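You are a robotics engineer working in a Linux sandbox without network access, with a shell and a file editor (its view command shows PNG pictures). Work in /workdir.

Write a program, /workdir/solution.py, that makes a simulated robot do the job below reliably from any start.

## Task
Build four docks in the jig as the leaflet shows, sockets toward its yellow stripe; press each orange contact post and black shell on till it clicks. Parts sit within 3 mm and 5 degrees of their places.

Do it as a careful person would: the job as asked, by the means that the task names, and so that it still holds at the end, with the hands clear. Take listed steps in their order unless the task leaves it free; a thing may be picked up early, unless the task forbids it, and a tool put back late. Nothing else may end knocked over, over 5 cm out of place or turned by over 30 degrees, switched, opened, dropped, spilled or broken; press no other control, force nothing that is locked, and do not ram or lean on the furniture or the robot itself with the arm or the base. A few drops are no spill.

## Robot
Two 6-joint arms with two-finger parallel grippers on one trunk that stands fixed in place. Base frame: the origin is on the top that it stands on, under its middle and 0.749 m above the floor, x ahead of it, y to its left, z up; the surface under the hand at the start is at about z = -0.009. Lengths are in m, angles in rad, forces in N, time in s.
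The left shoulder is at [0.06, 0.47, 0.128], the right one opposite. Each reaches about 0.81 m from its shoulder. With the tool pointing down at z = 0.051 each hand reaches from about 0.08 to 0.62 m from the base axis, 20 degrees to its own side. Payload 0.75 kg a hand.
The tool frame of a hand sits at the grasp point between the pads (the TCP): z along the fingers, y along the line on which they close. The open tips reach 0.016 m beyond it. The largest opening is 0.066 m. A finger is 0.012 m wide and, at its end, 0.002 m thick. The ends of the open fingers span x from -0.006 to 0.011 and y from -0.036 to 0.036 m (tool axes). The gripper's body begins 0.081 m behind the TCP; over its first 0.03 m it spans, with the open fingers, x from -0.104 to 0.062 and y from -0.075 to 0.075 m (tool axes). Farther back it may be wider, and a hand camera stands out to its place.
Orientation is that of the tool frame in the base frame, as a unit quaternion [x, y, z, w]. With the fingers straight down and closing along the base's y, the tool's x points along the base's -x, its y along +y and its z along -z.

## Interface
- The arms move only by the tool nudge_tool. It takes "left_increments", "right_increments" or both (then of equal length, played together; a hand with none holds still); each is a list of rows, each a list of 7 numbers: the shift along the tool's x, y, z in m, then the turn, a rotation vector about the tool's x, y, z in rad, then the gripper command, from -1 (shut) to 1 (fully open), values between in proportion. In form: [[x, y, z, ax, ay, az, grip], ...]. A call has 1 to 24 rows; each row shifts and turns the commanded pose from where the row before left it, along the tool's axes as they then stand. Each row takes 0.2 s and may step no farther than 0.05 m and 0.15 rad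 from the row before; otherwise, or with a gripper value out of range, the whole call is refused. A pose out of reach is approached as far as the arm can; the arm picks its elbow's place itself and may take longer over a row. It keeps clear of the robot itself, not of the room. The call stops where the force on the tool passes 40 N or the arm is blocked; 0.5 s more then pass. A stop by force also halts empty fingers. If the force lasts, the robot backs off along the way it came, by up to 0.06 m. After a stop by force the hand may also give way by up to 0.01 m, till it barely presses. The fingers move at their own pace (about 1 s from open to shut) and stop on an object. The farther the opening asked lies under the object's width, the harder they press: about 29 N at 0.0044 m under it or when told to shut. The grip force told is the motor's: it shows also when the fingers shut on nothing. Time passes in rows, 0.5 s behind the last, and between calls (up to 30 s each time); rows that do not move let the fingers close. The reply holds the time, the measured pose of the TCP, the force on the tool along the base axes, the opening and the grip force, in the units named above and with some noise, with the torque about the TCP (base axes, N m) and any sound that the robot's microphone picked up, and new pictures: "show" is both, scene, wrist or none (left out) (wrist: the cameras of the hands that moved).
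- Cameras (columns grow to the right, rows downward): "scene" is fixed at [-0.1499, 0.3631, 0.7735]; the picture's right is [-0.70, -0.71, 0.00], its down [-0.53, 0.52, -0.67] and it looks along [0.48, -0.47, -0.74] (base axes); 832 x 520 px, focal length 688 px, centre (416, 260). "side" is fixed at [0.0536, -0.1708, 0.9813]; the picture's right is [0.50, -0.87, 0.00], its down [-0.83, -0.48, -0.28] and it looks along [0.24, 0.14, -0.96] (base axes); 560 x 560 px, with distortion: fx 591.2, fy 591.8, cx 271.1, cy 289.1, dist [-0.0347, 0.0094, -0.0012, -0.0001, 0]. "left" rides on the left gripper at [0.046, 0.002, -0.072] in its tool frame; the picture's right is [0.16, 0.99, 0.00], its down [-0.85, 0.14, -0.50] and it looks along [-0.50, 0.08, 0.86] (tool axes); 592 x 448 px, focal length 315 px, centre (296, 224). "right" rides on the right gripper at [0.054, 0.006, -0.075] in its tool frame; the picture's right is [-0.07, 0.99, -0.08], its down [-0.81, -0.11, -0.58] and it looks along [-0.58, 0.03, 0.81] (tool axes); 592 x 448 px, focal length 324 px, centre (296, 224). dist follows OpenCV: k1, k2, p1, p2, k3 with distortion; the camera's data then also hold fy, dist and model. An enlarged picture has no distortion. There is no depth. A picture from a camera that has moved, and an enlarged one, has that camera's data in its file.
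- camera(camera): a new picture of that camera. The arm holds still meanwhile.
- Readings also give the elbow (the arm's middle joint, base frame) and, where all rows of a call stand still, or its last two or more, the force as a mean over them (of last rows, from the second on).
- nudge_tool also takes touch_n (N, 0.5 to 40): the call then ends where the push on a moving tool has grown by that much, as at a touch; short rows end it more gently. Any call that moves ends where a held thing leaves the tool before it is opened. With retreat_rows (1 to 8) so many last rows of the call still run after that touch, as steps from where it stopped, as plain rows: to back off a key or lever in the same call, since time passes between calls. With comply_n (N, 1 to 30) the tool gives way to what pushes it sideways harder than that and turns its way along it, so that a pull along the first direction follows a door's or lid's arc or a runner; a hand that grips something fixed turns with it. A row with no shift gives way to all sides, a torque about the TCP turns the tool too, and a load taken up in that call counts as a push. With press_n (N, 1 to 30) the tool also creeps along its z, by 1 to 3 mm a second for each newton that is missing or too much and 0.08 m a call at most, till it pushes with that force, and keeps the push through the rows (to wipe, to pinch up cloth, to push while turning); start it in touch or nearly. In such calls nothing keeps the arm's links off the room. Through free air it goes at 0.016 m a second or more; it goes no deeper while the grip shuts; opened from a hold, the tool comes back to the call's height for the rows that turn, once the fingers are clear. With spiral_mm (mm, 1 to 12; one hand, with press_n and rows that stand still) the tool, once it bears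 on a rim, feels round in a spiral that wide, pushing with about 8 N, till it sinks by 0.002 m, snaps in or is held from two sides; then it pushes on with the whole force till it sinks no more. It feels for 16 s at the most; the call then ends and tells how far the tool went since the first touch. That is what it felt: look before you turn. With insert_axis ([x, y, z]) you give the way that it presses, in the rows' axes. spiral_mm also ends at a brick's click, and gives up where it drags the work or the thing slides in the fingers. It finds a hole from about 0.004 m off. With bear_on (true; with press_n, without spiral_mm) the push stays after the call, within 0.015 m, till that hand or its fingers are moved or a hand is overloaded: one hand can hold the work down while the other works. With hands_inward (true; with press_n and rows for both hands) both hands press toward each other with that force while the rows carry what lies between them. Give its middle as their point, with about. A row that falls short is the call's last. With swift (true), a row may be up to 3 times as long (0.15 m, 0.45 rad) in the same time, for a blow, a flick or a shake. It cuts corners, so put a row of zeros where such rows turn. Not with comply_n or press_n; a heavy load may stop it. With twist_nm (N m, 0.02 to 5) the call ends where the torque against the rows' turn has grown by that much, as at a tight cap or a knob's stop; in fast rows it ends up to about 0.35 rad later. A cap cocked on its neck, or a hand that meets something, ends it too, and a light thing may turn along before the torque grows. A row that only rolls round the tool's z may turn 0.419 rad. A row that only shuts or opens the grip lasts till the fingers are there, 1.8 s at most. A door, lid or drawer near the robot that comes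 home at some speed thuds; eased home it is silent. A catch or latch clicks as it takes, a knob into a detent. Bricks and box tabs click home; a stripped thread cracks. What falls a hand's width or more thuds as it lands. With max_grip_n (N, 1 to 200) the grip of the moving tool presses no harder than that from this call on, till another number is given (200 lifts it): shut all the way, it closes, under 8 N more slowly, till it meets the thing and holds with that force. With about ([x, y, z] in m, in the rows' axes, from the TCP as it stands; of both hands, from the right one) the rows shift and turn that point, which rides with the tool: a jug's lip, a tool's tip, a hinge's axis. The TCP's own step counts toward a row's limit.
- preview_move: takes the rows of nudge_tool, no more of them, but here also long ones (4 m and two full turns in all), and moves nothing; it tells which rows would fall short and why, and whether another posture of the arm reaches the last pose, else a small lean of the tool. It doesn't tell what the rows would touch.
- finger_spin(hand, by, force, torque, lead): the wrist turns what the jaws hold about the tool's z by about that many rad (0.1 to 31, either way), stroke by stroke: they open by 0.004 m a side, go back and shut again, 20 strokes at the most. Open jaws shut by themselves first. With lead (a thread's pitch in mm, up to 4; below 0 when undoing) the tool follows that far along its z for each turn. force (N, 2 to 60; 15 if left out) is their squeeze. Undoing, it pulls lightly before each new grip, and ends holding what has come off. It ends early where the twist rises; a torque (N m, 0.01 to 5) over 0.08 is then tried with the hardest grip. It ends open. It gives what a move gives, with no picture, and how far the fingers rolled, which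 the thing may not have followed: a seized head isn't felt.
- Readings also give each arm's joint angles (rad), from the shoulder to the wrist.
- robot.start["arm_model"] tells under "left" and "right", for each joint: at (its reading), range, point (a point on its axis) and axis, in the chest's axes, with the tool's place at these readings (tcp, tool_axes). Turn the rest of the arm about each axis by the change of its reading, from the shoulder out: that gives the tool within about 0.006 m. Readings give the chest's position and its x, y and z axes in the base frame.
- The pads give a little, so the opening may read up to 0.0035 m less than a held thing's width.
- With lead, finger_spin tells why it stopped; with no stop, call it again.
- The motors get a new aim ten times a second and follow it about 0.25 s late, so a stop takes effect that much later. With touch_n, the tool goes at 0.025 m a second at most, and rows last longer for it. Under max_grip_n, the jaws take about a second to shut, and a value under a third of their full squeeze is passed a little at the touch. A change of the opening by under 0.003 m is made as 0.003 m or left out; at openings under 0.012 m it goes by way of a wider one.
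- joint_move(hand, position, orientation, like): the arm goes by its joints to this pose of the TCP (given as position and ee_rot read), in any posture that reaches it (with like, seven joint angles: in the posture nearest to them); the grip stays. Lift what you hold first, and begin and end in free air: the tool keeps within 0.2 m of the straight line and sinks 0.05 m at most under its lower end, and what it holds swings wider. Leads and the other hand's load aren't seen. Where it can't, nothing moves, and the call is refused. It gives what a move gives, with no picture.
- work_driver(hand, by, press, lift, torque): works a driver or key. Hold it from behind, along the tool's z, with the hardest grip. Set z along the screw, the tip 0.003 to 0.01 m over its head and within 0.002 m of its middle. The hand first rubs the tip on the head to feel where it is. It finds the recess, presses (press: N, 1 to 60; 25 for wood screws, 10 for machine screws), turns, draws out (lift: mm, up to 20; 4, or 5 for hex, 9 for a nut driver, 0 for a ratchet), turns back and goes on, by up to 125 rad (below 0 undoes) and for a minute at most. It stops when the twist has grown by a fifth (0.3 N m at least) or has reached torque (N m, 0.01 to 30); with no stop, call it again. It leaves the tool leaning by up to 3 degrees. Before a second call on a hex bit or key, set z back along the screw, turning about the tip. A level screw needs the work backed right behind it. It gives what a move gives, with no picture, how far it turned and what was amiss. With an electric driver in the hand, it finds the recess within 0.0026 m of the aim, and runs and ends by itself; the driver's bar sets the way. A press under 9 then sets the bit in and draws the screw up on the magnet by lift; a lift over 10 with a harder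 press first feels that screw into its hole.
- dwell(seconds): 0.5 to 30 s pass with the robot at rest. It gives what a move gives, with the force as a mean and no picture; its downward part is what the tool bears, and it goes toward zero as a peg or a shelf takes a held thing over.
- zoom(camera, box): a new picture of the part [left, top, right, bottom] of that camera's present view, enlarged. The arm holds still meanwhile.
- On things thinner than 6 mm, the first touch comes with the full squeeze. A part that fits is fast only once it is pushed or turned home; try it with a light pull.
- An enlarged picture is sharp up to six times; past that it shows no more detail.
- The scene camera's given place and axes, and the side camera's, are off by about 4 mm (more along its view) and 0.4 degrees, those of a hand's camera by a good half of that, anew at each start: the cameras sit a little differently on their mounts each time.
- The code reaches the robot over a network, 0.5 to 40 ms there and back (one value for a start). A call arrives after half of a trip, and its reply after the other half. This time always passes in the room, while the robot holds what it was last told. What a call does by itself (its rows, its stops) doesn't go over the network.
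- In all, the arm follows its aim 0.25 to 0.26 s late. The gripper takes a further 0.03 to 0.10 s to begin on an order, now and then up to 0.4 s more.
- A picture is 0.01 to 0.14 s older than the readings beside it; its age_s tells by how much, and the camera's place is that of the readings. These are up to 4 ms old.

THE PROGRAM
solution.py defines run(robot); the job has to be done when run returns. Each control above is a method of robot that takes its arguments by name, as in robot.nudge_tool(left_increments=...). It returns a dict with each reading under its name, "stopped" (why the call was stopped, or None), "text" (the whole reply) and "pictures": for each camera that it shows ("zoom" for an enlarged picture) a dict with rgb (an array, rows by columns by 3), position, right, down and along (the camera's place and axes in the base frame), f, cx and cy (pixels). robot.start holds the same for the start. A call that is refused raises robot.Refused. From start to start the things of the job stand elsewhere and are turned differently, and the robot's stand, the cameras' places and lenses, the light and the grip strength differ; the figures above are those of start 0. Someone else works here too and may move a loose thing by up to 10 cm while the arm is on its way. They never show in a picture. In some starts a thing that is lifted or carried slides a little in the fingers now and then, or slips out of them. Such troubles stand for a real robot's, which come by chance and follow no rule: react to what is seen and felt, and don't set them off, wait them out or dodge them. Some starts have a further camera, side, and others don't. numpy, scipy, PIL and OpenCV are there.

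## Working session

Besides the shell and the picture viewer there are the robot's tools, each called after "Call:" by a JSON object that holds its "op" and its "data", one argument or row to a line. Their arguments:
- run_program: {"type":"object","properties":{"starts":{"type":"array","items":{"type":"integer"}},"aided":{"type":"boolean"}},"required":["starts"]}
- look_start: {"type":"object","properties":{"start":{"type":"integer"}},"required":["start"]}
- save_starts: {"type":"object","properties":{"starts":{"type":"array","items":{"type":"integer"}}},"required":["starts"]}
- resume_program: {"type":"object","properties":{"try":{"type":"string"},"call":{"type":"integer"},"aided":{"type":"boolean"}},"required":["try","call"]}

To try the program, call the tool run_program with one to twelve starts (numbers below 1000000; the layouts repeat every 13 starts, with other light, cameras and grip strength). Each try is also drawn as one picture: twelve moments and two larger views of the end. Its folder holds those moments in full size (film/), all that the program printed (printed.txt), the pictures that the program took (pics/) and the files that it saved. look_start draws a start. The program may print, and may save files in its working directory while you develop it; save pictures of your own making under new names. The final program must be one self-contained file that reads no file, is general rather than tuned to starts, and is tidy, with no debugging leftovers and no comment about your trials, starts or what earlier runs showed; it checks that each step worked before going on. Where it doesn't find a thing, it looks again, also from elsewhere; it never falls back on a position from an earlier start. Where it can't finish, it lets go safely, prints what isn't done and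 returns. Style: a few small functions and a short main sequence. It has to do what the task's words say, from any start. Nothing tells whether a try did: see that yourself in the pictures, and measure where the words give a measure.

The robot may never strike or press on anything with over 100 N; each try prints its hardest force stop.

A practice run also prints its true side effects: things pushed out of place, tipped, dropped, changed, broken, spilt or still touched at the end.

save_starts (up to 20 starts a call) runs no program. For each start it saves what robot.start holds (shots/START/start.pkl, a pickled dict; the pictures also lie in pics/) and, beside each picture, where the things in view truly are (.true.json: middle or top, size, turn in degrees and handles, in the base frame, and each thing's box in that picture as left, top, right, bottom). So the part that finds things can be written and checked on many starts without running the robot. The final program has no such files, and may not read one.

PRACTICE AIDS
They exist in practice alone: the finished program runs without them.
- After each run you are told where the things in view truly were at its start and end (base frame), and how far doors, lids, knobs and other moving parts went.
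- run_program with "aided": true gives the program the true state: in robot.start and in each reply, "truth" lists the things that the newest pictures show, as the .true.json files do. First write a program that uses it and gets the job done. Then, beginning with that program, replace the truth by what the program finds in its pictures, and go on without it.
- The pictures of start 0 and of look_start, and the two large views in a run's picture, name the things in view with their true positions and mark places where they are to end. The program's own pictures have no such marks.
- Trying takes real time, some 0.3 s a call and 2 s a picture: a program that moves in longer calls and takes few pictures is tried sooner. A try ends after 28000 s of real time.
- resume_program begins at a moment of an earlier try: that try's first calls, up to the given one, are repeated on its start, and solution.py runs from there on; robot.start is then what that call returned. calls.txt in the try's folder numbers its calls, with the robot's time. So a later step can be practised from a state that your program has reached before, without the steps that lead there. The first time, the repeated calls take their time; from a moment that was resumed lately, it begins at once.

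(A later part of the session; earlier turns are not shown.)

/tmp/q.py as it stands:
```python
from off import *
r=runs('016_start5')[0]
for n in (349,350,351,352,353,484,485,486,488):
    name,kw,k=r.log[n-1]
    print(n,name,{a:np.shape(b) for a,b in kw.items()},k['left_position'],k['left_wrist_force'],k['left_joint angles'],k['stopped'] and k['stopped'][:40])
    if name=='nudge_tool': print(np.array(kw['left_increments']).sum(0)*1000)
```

```bash
cd /workdir; cat src/e_calib.py src/f_bench.py
```

```text
# ---------------------------------------------------------------- calibration

JIG_VIEWS = [(260, 0, 0, 0), (220, 0, 18, 0), (240, 30, -10, 18), (180, 0, -15, 0), (240, -30, 8, 0),
             (320, 0, 5, 25), (170, 25, 10, 25), (190, -15, 0, -12)]   # distance, then yaw and two tilts in degrees


def jig_by_stripe(view):
    """A first guess of the jig's pose from its long yellow stripe, if the whole of it shows."""
    places = level_grid((50, -350), (520, 350), 5)
    rgb, seen = view.colours(places), view.shows(places)
    yellow = cv2.morphologyEx(np.uint8(coloured(rgb / 90, "yellow") & (rgb[..., 1] > 1.6 * rgb[..., 2]) & seen),
                              cv2.MORPH_CLOSE, np.ones((3, 3)))
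    inside = cv2.erode(np.uint8(seen), np.ones((5, 5))) > 0
    count, labels = cv2.connectedComponents(yellow)
    for label in range(1, count):
        points = places[labels == label]
        middle, spread = points.mean(0), points - points.mean(0)
        if len(points) > 1200 and inside[labels == label].all() and 220 < np.ptp(points[:, 1]) < 360:
            slope = spread[:, 0] @ spread[:, 1] / (spread[:, 1] @ spread[:, 1])
            return shift(*middle) @ turn(z=-np.pi / 2 - np.arctan(slope)) @ shift(y=-44.6)
    return None


def find_jig(arm):
    """Sweeps the camera over the table till it sees the jig; gives the jig's pose in the camera's frame."""
    jig = jig_shape(1.0)
    for ahead, yaw in itertools.product((230, 160, 300), (0, 15 * DEG, -15 * DEG)):
        arm.go(shift(ahead, arm.side * 110, 270) @ turn(x=-arm.side * 12 * DEG) @ turn(z=yaw))
        view = arm.look()
        guess = jig_by_stripe(view)
        if guess is not None:
            stripe = guess @ shift(y=44.6)
            guesses = [shift(*(stripe - view.camera)[:3, 3] * farther) @ stripe @ turn(x, y) @ shift(y=-44.6)
                       for farther in np.arange(-0.12, 0.13, 0.02) for x in (-0.07, 0, 0.07) for y in (-0.07, 0, 0.07)]
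            found, score = max((view.fit(jig, start, 6, (20, 20, 20, 0.2, 0.2, 0.2))
                                for start in view.search(jig, guesses, 15)[:3]), key=lambda fitted: fitted[1])
            if score > 0.5:
                return inv(view.camera) @ found
    raise Trouble("the jig was not found")


def solve_arms(sightings):
    """Fits the kit's scale, and each arm's place and joint errors, to its sightings of the jig."""
    def misses(values):
        out = [[(values[0] - 1) / 0.04]]
        for (arm, seen), own in zip(sightings.items(), values[1:].reshape(-1, 15)):
            arm.base, arm.offsets, arm.sag = turn(z=own[3]) @ shift(*own[:3] * 100), np.r_[0, own[4:9]], own[9:]
            out += [own[4:9] / 0.05, own[9:] / 0.03]
            for angles, jig in seen:
                out.append(between(np.eye(4), arm.hand_at(angles) @ arm.mount @ pose(jig[:3, :3], jig[:3, 3] * values[0]))
                           / (0.4, 0.4, 0.4, 0.005, 0.002, 0.002))
        return np.concatenate(out)
    first = np.r_[1, np.tile(np.r_[-2.5, 0, 0, np.pi / 2, np.zeros(11)], len(sightings))]
    best = least_squares(misses, least_squares(misses, first, ftol=1e-3).x, loss="soft_l1", ftol=1e-4).x
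    misses(best)
    return best[0]


def sight_jig(arm):
    """Looks at the jig, and at the fingers, from many sides; gives the joint angles and the jig's pose each time."""
    jig, given, mounts = find_jig(arm), arm.mount, []
    seen = [(arm.angles, jig)]
    for distance, yaw, pitch, roll in JIG_VIEWS:
        scale = solve_arms({arm: seen})
        arm.go(arm.facing((-arm.side * 40, 0, 0), distance, arm.side * yaw * DEG, (pitch * DEG, -arm.side * roll * DEG)))
        view = arm.look()
        jig, score = view.find(jig_shape(scale), [turn(z=by * DEG) for by in (0, -1, 1, -2, 2)], 20, (10, 10, 10, 0.1, 0.1, 0.1), tries=1)
        jig, score = view.fit(jig_shape(scale), jig, 4, (10, 10, 10, 0.1, 0.1, 0.1))
        if score > 0.5:
            jig = inv(view.camera) @ jig
            seen.append((arm.angles, pose(jig[:3, :3], jig[:3, 3] / scale)))
        fingers, _ = view.cover.pop()
        guesses = [view.camera @ shift(z=farther) @ inv(given) for farther in (0, -3, 3, -6, 6)]
        hand, _ = view.find(fingers, guesses, 7, (3, 3, 3, 0.003, 0.003, 0.003))
        mounts.append(between(given, inv(hand) @ view.camera))
        arm.mount = moved(given, np.median(mounts, 0))
    arm.go(arm.base @ arm.rest())
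    return seen


def calibrate(arms):
    """Ties both arms to the jig's frame; gives the scale of the kit."""
    for arm in arms:
        arm.jump(arm.rest())
    scale = solve_arms({arm: sight_jig(arm) for arm in arms})
    for arm in arms:
        arm.read(arm.reply)
    return scale


# ---------------------------------------------------------------- the parts

@dataclass(eq=False)
class Grip:
    hand: np.ndarray   # in the part's frame
    width: float
    cost: float


@dataclass(eq=False)
class Kind:
    name: str
    shape: Shape
    colour: str     # it is spotted by a patch of this colour,
    patch: tuple    # which has this place on it
    breadth: int    # and about this breadth
    lies: list      # the ways in which it may lie
    grips: list     # the ways in which it may be held
    seats: list     # its poses in a nest, which are all as good
    lead: float     # how far above its seat it begins to engage
    aim: float      # how well it must be lined up by then
    on: int = 0     # the part of the dock that it goes on
    clicks: bool = False


@dataclass(eq=False)
class Part:
    kind: Kind
    pose: np.ndarray

    @property
    def middle(self):
        return apply(self.pose, self.kind.shape.middle)

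    @property
    def corners(self):
        return apply(self.pose, self.kind.shape.corners)


def yawed(tilt, step, span=360):
    return [turn(z=yaw * DEG) @ turn(*np.multiply(tilt, DEG)) for yaw in range(0, span, step)]


def kinds_of_parts(scale):
    """The five kinds of parts, in the leaflet's order."""
    def grips(width, y, z, lean, yaws=(90, 270), cost=0.0):
        return [Grip(shift(0, y * scale, z * scale + 4 * abs(np.sin(pitch))) @ turn(z=yaw * DEG) @ turn(y=pitch), width * scale, cost)
                for yaw in yaws for pitch in np.arange(-lean, lean + 1, 8) * DEG]

    def seats(y, z, step=360):
        return [shift(0, y * scale, z * scale) @ spun for spun in yawed((), step)]

    by_the_ends = [Grip(shift(z=15 * scale) @ spun @ turn(x=side * 90 * DEG) @ shift(z=-1), 30 * scale, 5.0)
                   for spun in yawed((), 90) for side in (1, -1)]
    return [Kind("plate", plate_shape(scale), "yellow", (2.9, 25.7, 2.5), 5, lies=yawed((), 6),
                 grips=grips(35.8, 0, 4, 24), seats=seats(0, 0), lead=2.4, aim=0.4),
            Kind("board", board_shape(scale), "green", (0, 4, 7), 25, lies=yawed((), 6),
                 grips=grips(15.1, -8.41, 4, 32), seats=seats(0, 5.3), lead=13.6, aim=0.7),
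            Kind("ring", ring_shape(scale), "yellow", (0, 0, 5), 15, lies=[turn(), *yawed([22], 30), *yawed([90], 15, 180)],
                 grips=grips(18.1, 0, 2.8, 48, range(0, 360, 15)), seats=seats(10.55, 6.7, 15), lead=12.2, aim=0.6),
            Kind("post", post_shape(scale), "orange", (0, 0, 16), 9, lies=yawed((), 10, 180) + yawed([90], 10) + yawed([0, 90], 10),
                 grips=grips(13.1, 0, 14, 48) + grips(8.3, 0, 15, 48, (0, 180), 3.0) + by_the_ends,
                 seats=seats(-8.41, 7.9, 180), lead=7.2, aim=0.35, on=1, clicks=True),
            Kind("shell", shell_shape(scale), "black", (0, 0, 18), 45, lies=yawed((), 6),
                 grips=grips(39, 0, 15, 32), seats=seats(0, 2.5), lead=7.0, aim=0.4, clicks=True)]


class Bench:
    """What is known of the work place, in the jig's frame."""

    def __init__(self, robot):
        self.arms = [Arm(robot, "left"), Arm(robot, "right")]
        self.scale = calibrate(self.arms)
        self.jig, self.kinds = jig_shape(self.scale), kinds_of_parts(self.scale)
        self.tray, self.leaflet, self.robot = tray_shape(self.scale), leaflet_shape(self.scale), robot_shape(self.arms)
        self.nests = [shift(x * self.scale) for x in NESTS]
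        self.loose, self.docks, self.busy = [], [[] for _ in NESTS], None

    @property
    def parts(self):
        return sum(self.docks, self.loose)

    @property
    def fixtures(self):
        return [(self.robot, self.arms[0].base), *((shape, np.eye(4)) for shape in (self.leaflet, self.tray, self.jig))]

    def floor(self, place):
        """The height of the jig, the tray or the table at a place."""
        x, y = np.divide(place[:2], self.scale)
        return self.scale * (0 if abs(x) < 145 and abs(y) < 49 else TRAY if abs(x) < 341 and -56 < y < 199 else TABLE)

    def around(self, place, reach, *but):
        return [(part.kind.shape, part.pose) for part in self.parts if part not in but and norm(part.middle - place) < reach]

    def nearer_arm(self, place):
        return self.arms[int(apply(inv(self.arms[0].base), (*place[:2], 0))[1] < 0)]

    def travel(self, arm, goal, hanging=0.0):
        """Brings a hand to a pose, clear over what stands on the way, once the other hand has made room."""
        if self.busy not in (None, arm):
            self.park()
        self.busy, arm.trim = arm, np.eye(4)
        ends = [arm.hand, goal]
        way = np.linspace(*(end[:2, 3] for end in ends), 30)
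        reach = 80 + 170 * max(map(tilt_of, ends))
        tops = [part.corners[:, 2].max() for part in self.parts if norm(way - part.middle[:2], axis=1).min() < reach]
        level = max([3, *tops]) + hanging + 15
        arm.go(*(shift(z=level - end[2, 3]) @ end for end in ends if end[2, 3] < level - 3), goal, pace=20)

    def park(self):
        if self.busy:
            self.travel(self.busy, self.busy.base @ self.busy.rest())
            self.busy.jump(self.busy.rest())
            self.busy = None


# ---------------------------------------------------------------- finding the parts

def next_patch(bench, places, mask, eye, kind, tried):
    """The likeliest place in a mask of its colour for one more part of this kind, or None."""
    low, mask = places[0, 0], np.uint8(mask)
    feet = [np.minimum(apply(bench.arms[0].base, piece.reshape(-1, 3)), (1e3, 1e3, 0.6 * eye[2])) for piece in bench.robot.pieces]
    for corners in (outline(145, 6, 0, y=44.6) * bench.scale, *feet, *(part.corners for part in bench.parts)):
        blot(mask, (eye + (corners - eye) * (low[2] - eye[2]) / (corners[:, 2:] - eye[2]) - low)[:, :2], 2)
    _, labels, stats, _ = cv2.connectedComponentsWithStats(mask)
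    mask[stats[labels, cv2.CC_STAT_AREA] > 1200 + 8 * kind.breadth ** 2] = 0
    share = cv2.GaussianBlur(cv2.blur(np.float32(mask), (kind.breadth,) * 2), (0, 0), kind.breadth / 5)
    share = np.pad(share[40:-40, 40:-40], 40) * (places[..., 1] < 215 * bench.scale)
    for place in tried:
        cv2.circle(share, np.int32(place - low)[:2].tolist(), max(12, kind.breadth // 2), 0, -1)
    return places[np.unravel_index(share.argmax(), share.shape)] if share.max() > 0.45 else None


def identify(bench, arm, kind, place):
    """The part of this kind whose coloured patch shows at a place, or None."""
    shape, view = kind.shape, arm.look([place], kind.shape.radius + norm(kind.patch - kind.shape.middle) + 10)
    guesses = []
    for lie in kind.lies:
        patch = apply(lie, kind.patch)
        height = bench.floor(place) + patch[2] - apply(lie, shape.corners)[:, 2].min()
        guesses.append(shift(*view.on_level(view.pixels(place), height) - patch) @ lie)
    found, score = view.find(shape, guesses, 0.4 * shape.radius, (10, 10, 6, 0.2, 0.2, 0.2), bench.around(place, 90), 6)
    return Part(kind, found) if score > (0.62 if kind.colour == "black" else 0.76) else None


def scan(bench, arm, target, distance, reach, yaw=0.0):
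    """Looks anew at the loose parts within reach of a place."""
    target, arm.opening = np.r_[target[:2], TRAY], 66
    bench.travel(arm, arm.facing(target, distance, yaw))
    view, tray = arm.look(), level_grid((-320, 60), (320, 180), TRAY)
    if view.shows(tray).mean() > 0.1:
        arm.grey = np.median(view.colours(tray)[view.shows(tray)], 0)
    bench.loose = [part for part in bench.loose
                   if abs(part.middle - target)[:2].max() > reach - part.kind.shape.radius or not view.shows(part.corners).all()]
    for kind in bench.kinds[::-1]:
        places, tried = level_grid(target - reach - 40, target + reach + 40, TRAY + kind.patch[2]), []
        mask = coloured(view.colours(places) / arm.grey, kind.colour) & view.shows(places)
        while len(tried) < 8 and (place := next_patch(bench, places, mask, view.camera[:3, 3], kind, tried)) is not None:
            tried.append(place)
            part = identify(bench, arm, kind, place)
            if part and view.shows(part.corners).mean() > 0.8:
                same = [other for other in bench.parts if other.kind is kind and norm(other.middle - part.middle) < 0.5 * kind.shape.radius + 2]
                bench.loose += [] if same else [part]


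def survey(bench, kinds, yaws=(0, 50, -50)):
    """Looks over the bench, if need be from several sides, till all parts of these kinds are known."""
    likely, rest = [(80, 110), (255, 115), (255, 10)], [(200, -90), (70, -90), (75, 10), (390, 20), (380, 130), (170, 170), (0, 170)]
    for yaw, places, arm in itertools.product(yaws, (likely, rest), bench.arms):
        for x, y in places:
            if all(sum(part.kind is kind for part in bench.parts) >= len(NESTS) for kind in kinds):
                return
            scan(bench, arm, np.array([-arm.side * x, y]) * bench.scale, 290, 135, arm.side * yaw * DEG)
```

```bash
cd /workdir; cat src/g_plan.py src/h_hand.py
```

```text
# ---------------------------------------------------------------- planning

@dataclass(eq=False)
class Move:
    cost: float
    arm: Arm
    part: Part
    grip: Grip
    goal: np.ndarray
    openings: tuple   # of the fingers, to take it and to let it go


@functools.cache
def hand_shapes(opening):
    return finger_shape(opening), body_shape(opening)


def gap(one, one_at, other, other_at):
    """About how far apart two shapes are; 30 stands for any more."""
    gaps = [30.0]
    for solid, wires, relative in ((one, other, inv(one_at) @ other_at), (other, one, inv(other_at) @ one_at)):
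        points = apply(relative, wires.points)
        near = ((points > solid.corners.min(0) - 20) & (points < solid.corners.max(0) + 20)).all(1)
        if near.any():
            gaps.append(solid.distance(points[near]).min())
    return min(gaps)


def crowding(bench, part, hand, opening):
    """How near the hand comes to anything but the part: a cost that is about 10 when it touches."""
    fingers, body = hand_shapes(round(opening))
    things = bench.fixtures + bench.around(hand[:3, 3], 90 + 200 * tilt_of(hand), part)
    lowest = min(apply(hand, body.corners), key=lambda corner: corner[2])
    gaps = [gap(fingers, hand, *thing) for thing in things] + [gap(body, hand, *thing) / 3 for thing in things]
    return 10 * np.exp(-np.r_[gaps, (lowest[2] - bench.floor(lowest)) / 3] / 1.2).sum()


def roomiest(bench, part, width, hand):
    """The cost of the best opening around this width at a pose of the hand, and that opening."""
    best = np.inf, width
    for spare in (14, 9, 5):
        if 50 / spare ** 2 < best[0]:
            best = min(best, (50 / spare ** 2 + crowding(bench, part, hand, width + spare), width + spare))
    return best


def strain(arm, hand):
    """How awkward a pose is for an arm, as a cost."""
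    if not arm.reaches(hand, shift(z=95 - hand[2, 3]) @ hand):
        return np.inf
    angles = arm.angles_for(hand)
    return 3 * tilt_of(hand) + 0.3 * (1 - hand[1, 0]) + 2 * np.exp((0.27 - angles[2]) / 0.4) + 0.5 * abs(angles[3])


class Planner:
    """Finds how a part can be brought to a nest, if need be by setting it down on the way."""

    def __init__(self, bench, part, nest):
        self.bench, self.part, self.nest, self.known = bench, part, nest, {}
        self.set_goals([(bench.nests[nest] @ seat, 0.0) for seat in part.kind.seats], 25 * DEG)

    def recall(self, function, *details):
        """The function's value, worked out once for each pose, which is the last of its details."""
        key = (function, *details[:-1], (details[-1].round(2) + 0.0).tobytes())
            self.known[key] = function(*details)

    def holds(self, at, lean):
        """The ways to hold the part at a pose, with a first part of their cost."""
        ground = apply(at, self.part.kind.shape.corners)[:, 2].min()
        for grip in self.part.kind.grips:
            hand = at @ grip.hand
            if hand[2, 2] > np.cos(lean):
                scrape = ground - apply(hand, outline(5, grip.width / 2 + 6, 0))[:, 2].min()
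                for arm in self.bench.arms:
                    cost = grip.cost + np.exp(min(scrape / 0.6, 9)) + self.recall(strain, arm, hand)
                    if cost < 30:
                        yield cost, arm, grip

    def set_goals(self, goals, lean):
        """Takes the poses to aim for, each with the cost that is still to come from there."""
        self.ends = {}
        for goal, onward in goals:
            for cost, arm, grip in self.holds(goal, lean):
                self.ends.setdefault((arm, grip), []).append((onward + cost, goal))

    def move_from(self, start, limit=80.0):
        """The cheapest move from a pose to any of the goals, or None."""
        options = [(first + second + norm((goal - start)[:2, 3]) / 300, arm, grip, goal)
                   for first, arm, grip in self.holds(start, 52 * DEG) for second, goal in self.ends.get((arm, grip), ())]
        best = None
        for cost, arm, grip, goal in sorted(options, key=lambda option: option[0]):
            if cost > limit:
                break
            costs, openings = zip(*(self.recall(roomiest, self.bench, self.part, grip.width, at @ grip.hand) for at in (start, goal)))
            if cost + sum(costs) < limit:
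                limit = cost + sum(costs)
                best = Move(limit, arm, self.part, grip, goal, openings)
        return best

    def free_spots(self):
        """Level places with room for the part, the most central first."""
        bench, shape = self.bench, self.part.kind.shape
        room = Shape([[circle(shape.radius - 2, z) for z in (3, 40)]], step=3)
        places = [(x, 0) for nest, x in enumerate(NESTS) if nest != self.nest]
        places += [(side * x, y) for side in (1, -1) for x, y in ((190, 0), (255, 20), (205, 110), (60, -100), (150, -100), (65, 113))]
        spots = [shift(*place, bench.floor(place)) for place in np.multiply(places, bench.scale)]
        return sorted((spot for spot in spots if all(gap(room, spot, *thing) > 0.5 for thing in bench.fixtures)
                       and all(gap(room, spot, *thing) > 8 for thing in bench.around(spot[:3, 3], 100, self.part))
                       and norm((spot - bench.arms[0].base)[:2, 3]) > 165),
                      key=lambda spot: abs((inv(bench.arms[0].base) @ spot)[1, 3]))

    def add_stop(self, lie):
        """Makes the goals poses on free spots, lying so, from which the present goals can be reached."""
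        shape = self.part.kind.shape
        lie = shift(*-np.r_[apply(lie, shape.middle)[:2], apply(lie, shape.corners)[:, 2].min()]) @ lie
        stops = [spot @ spun @ lie for spot in self.free_spots()[:6] for spun in yawed((), 45 if tilt_of(self.part.pose) > 0.7 else 180)]
        self.set_goals([(stop, move.cost + 3) for stop in stops if (move := self.move_from(stop, 40))], 52 * DEG)


def flattened(frame):
    """The frame tipped onto its nearest face."""
    up = frame[:3, abs(frame[2, :3]).argmax()]
    return moved(frame, np.r_[0, 0, 0, unit(np.cross(up * up[2], (0, 0, 1))) * np.arccos(min(1, abs(up[2])))])


def plan(bench, parts, nest):
    """The next move that brings one of these parts toward a nest."""
    planners, best = [Planner(bench, part, nest) for part in parts], None
    for stops in range(3):
        for planner in planners:
            if stops:
                planner.add_stop(np.eye(4) if stops == 1 else flattened(planner.part.pose))
            best = planner.move_from(planner.part.pose, best.cost if best else 80) or best
        if best and best.cost < 10 + 7 * stops:
            break
    if not best:
        raise Trouble(f"no {parts[0].kind.name} can be brought to nest {nest + 1}")
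    return best


# ---------------------------------------------------------------- handling

LOOSE, LEVEL = (5, 5, 5, 0.15, 0.15, 0.15), (2, 2, 2, 0.004, 0.004, 0.03)   # doubts about a pose


def track(bench, view, part, reach, doubt=LOOSE, cover=(), turns=((0, 0, 0),)):
    """Finds a part near where it is thought to be; tells whether it is there."""
    cover = [*cover, *bench.around(part.middle, 110, part)]
    guesses = [shift(*part.middle + (0, 0, z)) @ turn(*by) @ shift(*-part.middle) @ part.pose for by in turns for z in (0, -reach / 2, reach / 2)]
    found, score = view.find(part.kind.shape, guesses, reach, doubt, cover, 2)
    if score > 0.6:
        part.pose = found
    return score > 0.6


def sight_nest(bench, arm, view, nest, cover=()):
    """Corrects the arm, and a picture that it took of a nest, by where the jig shows in it."""
    cover = [*cover, *bench.around(bench.nests[nest][:3, 3], 120)]
    site, score = view.find(bench.jig, [shift(z=z) for z in (0, -3, 3)], 6, (5, 5, 5, 0.004, 0.004, 0.02), cover, 2)
    if score < 0.7:
        raise Trouble("the jig is not where it was")
    arm.trim, view.camera = inv(site) @ arm.trim, inv(site) @ view.camera
    view.cover = [(shape, inv(site) @ place) for shape, place in view.cover]


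class Hold:
    """A part on its way in a hand."""

    def __init__(self, bench, move):
        self.bench, self.move, self.arm, self.part = bench, move, move.arm, move.part
        self.goal, self.held = move.goal, inv(move.grip.hand)

    def pick(self):
        """Takes the part, steering by the camera."""
        bench, arm, part, grip = self.bench, self.arm, self.part, self.move.grip
        clear = max(4, apply(self.held, part.kind.shape.corners)[:, 2].max())
        bench.travel(arm, part.pose @ grip.hand @ shift(z=clear + 22))
        arm.grip(self.move.openings[0])
        for above, slack in ((clear + 4, (0.9, 0.9, 2)), (0, (0.9, 0.9, 0.9))):
            if not track(bench, arm.look(part.corners, 12), part, 8):
                raise Trouble(f"a {part.kind.name} is not where it was")
            arm.go(part.pose @ grip.hand @ shift(z=above + 0.7), pace=4)
            arm.settle(part.pose @ grip.hand @ shift(z=above), (*slack, 0.025, 0.025, 0.025))
        if norm((arm.hand - part.pose @ grip.hand)[:3, 3]) > 3.5:
            raise Trouble(f"the fingers did not get round a {part.kind.name}")
        arm.grip(0)
        if abs(arm.width + 1.5 - grip.width) > 2 + 0.15 * grip.width:
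            arm.grip(self.move.openings[0])
            raise Trouble(f"a {part.kind.name} was not gripped")
        self.held = inv(arm.hand) @ part.pose
        self.held = shift(y=-apply(self.held, grip.hand[:3, 3])[1]) @ self.held
        bench.loose.remove(part)
        arm.go(shift(z=12) @ arm.hand, pace=4)
        self.see()

    def see(self):
        """Measures how the part sits in the fingers; gives the picture, which shows the goal too if that is near."""
        arm, part = self.arm, self.part
        part.pose = arm.hand @ self.held
        goal = self.goal if norm((self.goal - part.pose)[:2, 3]) < 20 else part.pose
        view = arm.look(np.r_[part.corners, apply(goal, part.kind.shape.corners)], 25)
        swings = [arm.hand[:3, 1] * by * DEG for by in (0, -8, 8, -16, 16)]
        if not (track(self.bench, view, part, 5, turns=swings) and arm.width > 0.5 * self.move.grip.width):
            raise Trouble(f"a {part.kind.name} has slipped")
        self.held = inv(arm.hand) @ part.pose
        return view

    def over(self, height):
        """The hand's pose with the part so far above its goal."""
        return shift(z=height) @ self.goal @ inv(self.held)

    def carry(self, height):
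        hanging = max(hand[2, 3] - apply(hand @ self.held, self.part.kind.shape.corners)[:, 2].min() for hand in (self.arm.hand, self.over(0)))
        self.bench.travel(self.arm, self.over(height), hanging)

    def let_go(self):
        arm = self.arm
        arm.push(0)
        self.part.pose = arm.hand @ self.held
        arm.grip(self.move.openings[1])
        self.bench.loose.append(self.part)
        arm.go(shift(z=self.part.corners[:, 2].max() + 18 - arm.hand[2, 3]) @ arm.hand, pace=4)

    def set_down(self):
        """Lowers the part at its goal till it bears on something, and lets it go."""
        arm = self.arm
        self.carry(12)
        self.see()
        arm.settle(self.over(8), (2, 2, 2, 0.015, 0.015, 0.04), self.held)
        for depth in (3, 6, 9):
            arm.go(self.over(-depth), pace=2, learn=False)
            if (arm.hand - self.over(-depth))[2, 3] > 2.5:
                break
        self.let_go()

    def miss(self, nest):
        """Looks at the part and at what it goes on; gives how far it is from its seat."""
        bench, kind = self.bench, self.part.kind
        view = self.see()
        sight_nest(bench, self.arm, view, nest, [(kind.shape, self.part.pose)])
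        self.part.pose = self.arm.hand @ self.held
        if bench.docks[nest]:
            base = bench.docks[nest][kind.on]
            track(bench, view, base, 1.5, LEVEL, [(kind.shape, self.part.pose)])
            self.goal = flattened(base.pose) @ inv(bench.nests[nest] @ base.kind.seats[0]) @ self.move.goal
        return between(self.goal, self.part.pose)

    def line_up(self, nest, height, aim):
        slack = np.array([aim, aim, 1.2, 0.02, 0.02, 0.012])
        self.arm.go(self.over(height), pace=4)
        for _ in range(6):
            if (abs(self.miss(nest) - (0, 0, height, 0, 0, 0)) < slack * (1, 1, 1.5, 1.5, 1.5, 1.5)).all():
                break
            self.arm.settle(self.over(height), slack, self.held)

    def press(self):
        """Bears down harder and harder till the part clicks."""
        for force in range(6, 40, 3):
            if not self.arm.clicked:
                self.arm.push(force)

    def seat(self, nest):
        """Brings the part into its seat, presses it home if it is one that clicks, and lets it go."""
        arm, kind = self.arm, self.part.kind
        top = max([kind.lead, *(part.corners[:, 2].max() - self.goal[2, 3] for part in self.bench.docks[nest])])
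        self.carry(top + 10)
        self.miss(nest)
        arm.clicked = False
        if top > kind.lead + 10:
            self.line_up(nest, top - 10, 1.0)
        for _ in range(7):
            self.line_up(nest, kind.lead + 2.2, kind.aim)
            arm.go(self.over(-2), pace=2, learn=False)
            if self.miss(nest)[2] < 0.45 * min(kind.lead, 7) or arm.clicked:
                break
        else:
            raise Trouble(f"a {kind.name} does not go into its seat")
        if kind.clicks:
            self.press()
        self.let_go()


# ---------------------------------------------------------------- the job

def in_seat(bench, part, nest):
    """Whether a part lies flat in its place in a nest."""
    shape = part.kind.shape
    offs = min((part.corners - apply(bench.nests[nest] @ seat, shape.corners) for seat in part.kind.seats), key=norm)
    return norm(offs.mean(0)[:2]) < 2.6 and abs(offs[:, 2]).max() < (1.4 if part.kind is bench.kinds[0] else 2.2)


def inspect(bench, arm, nest):
    """Looks at a nest; what is not in its seat there, and all on top of that, counts as loose again."""
    dock = bench.docks[nest]
    view = arm.look(np.concatenate([part.corners for part in dock]), 15)
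    sight_nest(bench, arm, view, nest)
    for part in dock[-1:] if len(dock) == len(bench.kinds) else dock[::-1]:
        seen = track(bench, view, part, 2, (3, 3, 3, 0.03, 0.03, 0.05))
        if not in_seat(bench, part, nest) if seen else part is dock[-1]:
            bench.loose += dock[dock.index(part):]
            del dock[dock.index(part):]
            raise Trouble(f"a {part.kind.name} is not in its seat")


def choose(bench, kind, nest):
    """Plans the next move, after a close look at the part that it takes and at what lies beside that."""
    for look_closely in (True, False):
        if not any(part.kind is kind for part in bench.loose):
            survey(bench, [kind])
        parts = [part for part in bench.loose if part.kind is kind]
        if not parts:
            raise Trouble(f"no {kind.name} was found")
        move = plan(bench, [part for part in parts if bench.floor(part.middle) == 0] or parts, nest)
        if look_closely:
            scan(bench, move.arm, move.part.middle, 200, 35 + kind.shape.radius)
    return move


def recover(bench, hold):
    """Puts back what is still held, lifts the hand clear and looks at what lies under it."""
    arm = hold.arm
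    if arm.opening == 0 and arm.width > 4:
        hold.goal = hold.origin
        hold.set_down()
    place = arm.hand[:3, 3]
    arm.go(shift(z=max(10, 55 - place[2])) @ arm.hand, pace=5)
    arm.jump(arm.chain.hand(arm.angles))
    if hold.part in bench.loose:
        bench.loose.remove(hold.part)
    scan(bench, arm, place, 250, 120)


def add_part(bench, kind, nest):
    """One move toward having a part of this kind in a nest."""
    hold = Hold(bench, choose(bench, kind, nest))
    hold.origin = hold.part.pose
    try:
        if kind.clicks or not in_seat(bench, hold.part, nest):
            hold.pick()
            if not in_seat(bench, Part(kind, hold.goal), nest):
                return hold.set_down()
            hold.seat(nest)
            if kind.clicks and not hold.arm.clicked:
                raise Trouble(f"a {kind.name} did not click")
        bench.loose.remove(hold.part)
        bench.docks[nest].append(hold.part)
        inspect(bench, hold.arm, nest)
    except Trouble as trouble:
        print(f"Nest {nest + 1}: {trouble}; trying again.")
        recover(bench, hold)


def build_dock(bench, nest):
    dock = bench.docks[nest]
    for _ in range(16):
        if len(dock) < len(bench.kinds):
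            add_part(bench, bench.kinds[len(dock)], nest)


def run(robot):
    bench = Bench(robot)
    survey(bench, bench.kinds, yaws=(0,))
    work(bench)


def work(bench):
    middle = inv(bench.arms[0].base)
    for nest in [0, *sorted((1, 2, 3), key=lambda nest: -abs((middle @ bench.nests[nest])[1, 3]))]:
        build_dock(bench, nest)
    bench.park()
```

```bash
cd /workdir; cat dev/rec.py dev/build.sh dev/mr.py dev/ed.py dev/off.py dev/see.py dev/q.py
```

```text
# ================================================================ DEV
import pickle, time, traceback
np.set_printoptions(precision=2, suppress=True, linewidth=220)
class Recorder:
    def __init__(s, robot):
        s.robot = robot; s.start = robot.start; s.Refused = robot.Refused; s.log = []; s.real = 0
    def __getattr__(s, name):
        def call(**kw):
            t = time.time()
            try: r = getattr(s.robot, name)(**kw)
            except s.Refused as e:
                note('REFUSED', name, e); s.log.append((name, kw, dict(refused=str(e)))); raise
            s.real += time.time() - t
            k = dict(r); k['pictures'] = {c: {a: b for a, b in p.items() if a != 'rgb'} for c, p in r.get('pictures', {}).items()}
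            s.log.append((name, kw, k)); return r
        return call
REC = None; NOTES = None; DATA = []
def note(*a):
    print('[%d]' % len(REC.log), *[('%.2f' % x) if isinstance(x, (float, np.floating)) else x for x in a], file=NOTES, flush=True)
def pp(T):
    return '(%.1f %.1f %.1f | %.1f %.1f %.1f)' % (*T[:3, 3], *Rotation.from_matrix(T[:3, :3]).as_euler('xyz', degrees=True))
def dd(d): return np.r_[d[:3], d[3:] / DEG]
_follow = Arm.follow
def follow(s, path, *a, **k):
    q0, lag, fr = s.angles, s.lag.copy(), s.friction.copy()
    _follow(s, path, *a, **k)
    DATA.append(dict(k='follow', n=len(REC.log), h=s.name, q0=q0, goal=path[-1], prev=([q0] + list(path))[-2], q=s.angles, aim=s.aim, lag=lag, fr=fr, rows=len(path), lev=s.chain.levers(s.angles)))
Arm.follow = follow
_main = globals().get('run')
def run(robot):
    global REC, NOTES
    REC = Recorder(robot); NOTES = NOTES or open('notes.txt', 'w'); t = time.time()
    try: (globals().get('main') or _main)(REC)
    except Exception: print(traceback.format_exc()[-1500:])
    finally:
        if type(robot).__name__ != 'Replay': pickle.dump(dict(start=robot.start, log=REC.log, data=DATA), open('rec.pkl', 'wb'))
_view_of = Arm.view_of
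def view_of(s, p):
    v = _view_of(s, p); v.n = len(REC.log); v.arm = s.name; v.width = s.width
    if p is not s.lens: DATA.append(dict(k='view', n=v.n, h=s.name, cam=v.camera, hand=s.hand, w=s.width, grey=s.grey))
    return v
Arm.view_of = view_of
_identify = identify
def identify(bench, arm, kind, place):
    r = _identify(bench, arm, kind, place)
    DATA.append(dict(k='identify', n=len(REC.log), kind=kind.name, place=place, scale=bench.scale, grey=arm.grey, res=LAST[0], ok=r is not None, parts=[(p.kind.name, p.pose) for p in bench.parts]))
    note('  identify', kind.name, pp(LAST[0][0]), LAST[0][1], 'ok' if r else 'NO'); return r
LAST = [None]; _find = View.find
def find(s, *a, **k):
    LAST[0] = _find(s, *a, **k); return LAST[0]
View.find = find
import os, resource
class _P(pickle.Pickler):
    def persistent_id(s, o):
        if o is REC: return 'robot'
        if isinstance(o, Kind): return 'kind ' + o.name
        if isinstance(o, type) and o.__name__ in ('Arm', 'Chain', 'Part', 'Shape', 'Bench'): return o.__name__
def checkpoint(bench, tag='', **extra):
    with open('state_%d.pkl' % len(REC.log), 'wb') as f:
        pickle.dump(bench.scale, f); _P(f).dump((dict(arms=bench.arms, loose=bench.loose, docks=bench.docks, busy=bench.busy), extra))
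    note('CHECKPOINT', tag)
def restore(path=None):
    f = open(path or open('/workdir/dev/resume.txt').read().strip(), 'rb'); scale = pickle.load(f)
    g = globals(); keep = g['Arm'], g['calibrate']; g['Arm'] = lambda *a: None; g['calibrate'] = lambda a: scale
    kinds = kinds_of_parts(scale)
    class U(pickle.Unpickler):
        def persistent_load(s, k):
            return REC if k == 'robot' else keep[0] if k == 'Arm' else [x for x in kinds if x.name == k[5:]][0] if k.startswith('kind ') else g[k]
    d, extra = U(f).load(); arms = list(d['arms']); g['Arm'] = lambda *a: arms.pop(0)
    b = Bench(REC); g['Arm'], g['calibrate'] = keep; b.__dict__.update(d); b.kinds = kinds
    for a in b.arms:
        if a.name + '_width' in REC.start:
            old = a.hand; a.read(REC.start); note('restored', a.name, dd(between(old, a.hand)))
    return b, extra
_track = track
def track(bench, view, part, *a, **k):
    guess = part.pose; r = _track(bench, view, part, *a, **k)
    DATA.append(dict(k='track', n=view.n, kind=part.kind.name, guess=guess, scale=bench.scale, res=LAST[0], cam=view.camera, args=(a[:2], k.get('turns')), parts=[(p.kind.name, p.pose) for p in bench.parts if p is not part and norm(p.middle - part.middle) < 110]))
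    if not QUIET or not r: note('  track', part.kind.name, pp(LAST[0][0]), LAST[0][1], 'moved', ds(between(guess, LAST[0][0])))
    SC.append(LAST[0][1]); return r
QUIET = False; SC = []
def ds(d): return '[%.2f %.2f %.2f|%.1f %.1f %.1f]' % tuple(dd(d))
def fz(arm): return 'F(%.0f %.0f %.0f)' % tuple(arm.reply[arm.name + '_wrist_force'])
_sight_nest = sight_nest
def sight_nest(bench, arm, view, nest, cover=()):
    cam = view.camera
    try: _sight_nest(bench, arm, view, nest, cover)
    finally:
        SC.append(LAST[0][1]); DATA.append(dict(k='track', n=view.n, kind='jig', res=LAST[0], cam=cam))
        if not QUIET: note('  jig', pp(LAST[0][0]), LAST[0][1])
_miss = Hold.miss
def miss(s, nest):
    global QUIET
    QUIET = True; SC.clear(); h = s.held
    try: r = _miss(s, nest)
    finally: QUIET = False
    N = s.bench.nests[nest]
    note('  miss', ds(r), 'sc', *SC, 'goal', ds(between(s.move.goal, s.goal)), 'trim', ds(between(N, s.arm.trim @ N)), 'slid %.1f' % norm((h - s.held)[:3, 3]), fz(s.arm))
    DATA.append(dict(k='miss', n=len(REC.log), kind=s.part.kind.name, miss=r, h=s.arm.name, hand=s.arm.hand, q=s.arm.angles)); return r
Hold.miss = miss
_push = Arm.push
def push(s, force):
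    H = s.hand; _push(s, force); note('  push', force, fz(s), ds(between(H, s.hand)), s.reply.get('heard') or '')
Arm.push = push
_plan = plan
def plan(bench, parts, nest):
    t = time.process_time(); m = _plan(bench, parts, nest)
    note('PLAN', m.part.kind.name, 'nest', nest, m.cost, m.arm.name, pp(m.part.pose), 'grip', pp(m.grip.hand), 'to', pp(m.goal), 'spare %.0f %.0f' % tuple(np.subtract(m.openings, m.grip.width)), 'cpu %.1f' % (time.process_time() - t), 'lag', (m.arm.lag * 1e3).round()); return m
_add_part = add_part
def add_part(bench, kind, nest):
    checkpoint(bench, '%s nest %d %s' % (kind.name, nest, [sum(p.kind is k for p in bench.parts) for k in bench.kinds]))
    if os.path.exists('/workdir/dev/STOP'): raise RuntimeError('stop file')
    return _add_part(bench, kind, nest)
_print = print
def print(*a, **k):
    if 'file' not in k and NOTES: _print('[%d] PRINT' % len(REC.log), *a, file=NOTES, flush=True)
    _print(*a, **k)
#!/bin/bash
# usage: build.sh [dev files...]
cd /workdir; cat src/*.py > solution.py
for f in "$@"; do cat dev/$f.py >> solution.py; done
python -c "import ast;ast.parse(open('/workdir/solution.py').read())"; wc -l solution.py
def main(robot):
    work(restore()[0])
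def sub(f,a,b):
    f='/workdir/'+f;s=open(f).read();assert a in s,a;open(f,'w').write(s.replace(a,b))
def cut(f,a,b,new):
    f='/workdir/'+f;s=open(f).read();i=s.index(a);j=s.index(b,i+1) if b else len(s);open(f,'w').write(s[:i]+new+s[j:])
import pickle,glob,sys,time,os,functools
sys.path.insert(0,'/workdir/dev')
from mont import mont
from plot import plot
for f in sorted(glob.glob('/workdir/src/*.py')): exec(compile(open(f).read(),f,'exec'))
np.set_printoptions(precision=2,suppress=True,linewidth=220)
def pp(T): return '(%.1f %.1f %.1f | %.1f %.1f %.1f)' % (*T[:3, 3], *Rotation.from_matrix(T[:3, :3]).as_euler('xyz', degrees=True))
def dd(d): return np.r_[d[:3], d[3:] / DEG]
class Run:
    def __init__(s,d):
        s.dir=d;s.name=d.split('/')[-1].replace('_start','/');D=pickle.load(open(d+'/rec.pkl','rb'));s.start,s.log,s.data=D['start'],D['log'],D['data']
        s.views={x['n']:x for x in s.data if x['k']=='view'}
        s.scale=([x['scale'] for x in s.data if 'scale' in x]+[1])[0]
        s.files=dict(zip([i+1 for i,l in enumerate(s.log) if l[2].get('pictures')],sorted((f for f in glob.glob(d+'/pics/*.png') if '/000_' not in f),key=lambda f:int(f.split('/')[-1].split('_')[0]))))
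    def of(s,k): return [x for x in s.data if x['k']==k]
    def picture(s,n):
        (c,p),=s.log[n-1][2]['pictures'].items();f=s.files[n]
        return dict(p,rgb=cv2.imread(f)[...,::-1].copy())
    def view(s,n):
        x=s.views[n];v=View(s.picture(n),x['cam'],[(finger_shape(x['w']),x['hand'])]);v.grey=x['grey'];return v
def runs(pat): return [Run(os.path.dirname(f)) for f in sorted(glob.glob('/workdir/runs/%s/rec.pkl'%pat))]
def draw(v,items,sc=1,crop=False,text='',cover=()):
    o=cv2.resize((255*(v.rgb[...,::-1]/255.)**.7).astype('uint8'),None,fx=sc,fy=sc,interpolation=cv2.INTER_CUBIC if sc>1 else cv2.INTER_AREA);U=[]
    for (S,T),c in zip(items,[(255,0,255),(0,255,255),(255,255,0),(0,0,255),(0,255,0)]*9):
        uv=(v.edges(S,T,[*cover,*[i for i in items if i[0] is not S and i[0].radius<100]])[1]+.5)*sc-.5;U.append(uv)
        for a,b in uv: cv2.circle(o,(int(a*16),int(b*16)),8,c,-1,cv2.LINE_AA,4)
    if crop:
        uv=np.concatenate(U);a=np.maximum(uv.min(0)-15,0).astype(int);b=(uv.max(0)+15).astype(int);o=o[a[1]:b[1],a[0]:b[0]].copy()
    for i,t in enumerate(text.split('\n')): cv2.putText(o,t,(2,12+13*i),0,.42,(0,0,0),3);cv2.putText(o,t,(2,12+13*i),0,.42,(255,255,255))
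    return o
def show(ims,cols,sc=1,f='/tmp/a.png'): cv2.imwrite(f,mont(ims,cols,sc))
def resid(v,S,T,cover=(),R=None):
    eye=v.camera[:3,3];pts,px,nr,w=v.edges(S,T,cover);k=v.per_mm(apply(T,S.middle));R=R or max(3,.4*k)
    off,cnt=v.steps(px,nr,R);L=cnt*np.exp(-.5*(off/(R/3))**2);W=L.sum(1);m=(L*off).sum(1)/(W+1e-9);w=w*W/(W+.25)
    loc=apply(inv(v.camera),pts);pull=np.c_[nr,-(nr*loc[:,:2]).sum(1)/loc[:,2]]*v.focal/loc[:,2:]@v.camera[:3,:3].T
    return pts,np.c_[pull,np.cross(pts-T[:3,3],pull)],m,w*(3/R)**2
def bundle(build,par,free,obs,its=5,step=1.,doubt=(10,10,10,.1,.1,.1),reach=.6,**kw):
    """obs: [view, pose, scale, cover]"""
    from scipy.spatial import cKDTree
    par=dict(par);p0=dict(par);T0=[o[1] for o in obs]
    for it in range(its):
        ed=lambda p:np.concatenate([edges_of(np.array(x)) for x in build(**p)])[:,:2]
        E=ed(par);cnt=np.maximum(1,(norm(E[:,1]-E[:,0],axis=1)/step).round().astype(int));al=np.concatenate([(np.arange(c)+.5)/c for c in cnt])[:,None]
        def pts(E): E=np.repeat(E,cnt,0);return E[:,0]+al*(E[:,1]-E[:,0])
        P=pts(E);dP=np.array([(pts(ed({**par,k:par[k]+1e-3}))-P)/1e-3 for k in free]);tree=cKDTree(P)
        A=np.eye(len(free))*2.;B=np.array([p0[k]-par[k] for k in free])*.5;sc=[];rs=[]
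        for o,t0 in zip(obs,T0):
            v,T,s,cov=o;S=Shape(build(**par),s,step,**kw);T,x=v.fit(S,T,reach,doubt,cov);o[1]=T;sc.append(x)
            X,J,m,w=resid(v,S,T,cov);i=tree.query(apply(inv(T),X)/s)[1];rs.append(np.sqrt((w*m*m).sum()/w.sum()))
            Pr=np.diag(np.array(doubt,float)**-2)*4
            Jp=np.einsum('nk,pnk->np',J[:,:3]@T[:3,:3],dP[:,i])*s;Hi=inv(J.T@(J*w[:,None])+Pr);C=Jp.T@(J*w[:,None])
            A+=Jp.T@(Jp*w[:,None])-C@Hi@C.T;B+=Jp.T@(w*m)-C@Hi@(J.T@(w*m)+Pr@between(T,t0))
        for k,x in zip(free,np.linalg.solve(A,B)): par[k]+=x
    print(', '.join('%s=%.2f(%.2f)'%(k,par[k],e) for k,e in zip(free,np.sqrt(np.diag(inv(A))))),'score',np.mean(sc).round(3),'rms',np.mean(rs).round(3))
    return par
from off import *
r=runs(sys.argv[1])[0];K={k.name:k.shape for k in kinds_of_parts(r.scale)};K['jig']=jig_shape(r.scale);ims=[]
sc=float(os.environ.get('SC',.7))
for n in map(int,sys.argv[2:]):
    v=r.view(abs(n));it=[(K[d['kind']],v.camera@inv(d.get('cam',v.camera))@d['res'][0]) for d in r.of('track')+r.of('identify') if d['n']==abs(n)]
    ims.append(draw(v,it if n>0 else [],sc,text=str(n)))
show(ims,min(len(ims),int(2.9/sc)))
from off import *
r=runs(sys.argv[1])[0]
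for n in range(int(sys.argv[2]),int(sys.argv[3])+1):
    name,kw,k=r.log[n-1]
    if name=='nudge_tool':
        h=list(kw)[0].split('_')[0];R=np.array(kw[h+'_increments'])
        print(n,h[0],len(R),'sum',(R.sum(0)[:6]*1000).round(1),'g%.1f'%((R[-1,6]+1)*33),'pos',np.array(k[h+'_position'])*1000,'F',k[h+'_wrist_force'],'w%.1f'%(k[h+'_width']*1000),k[h+'_grasp_force'],k.get('heard') or '',(k['stopped'] or '')[:70])
    else: print(n,name)
```

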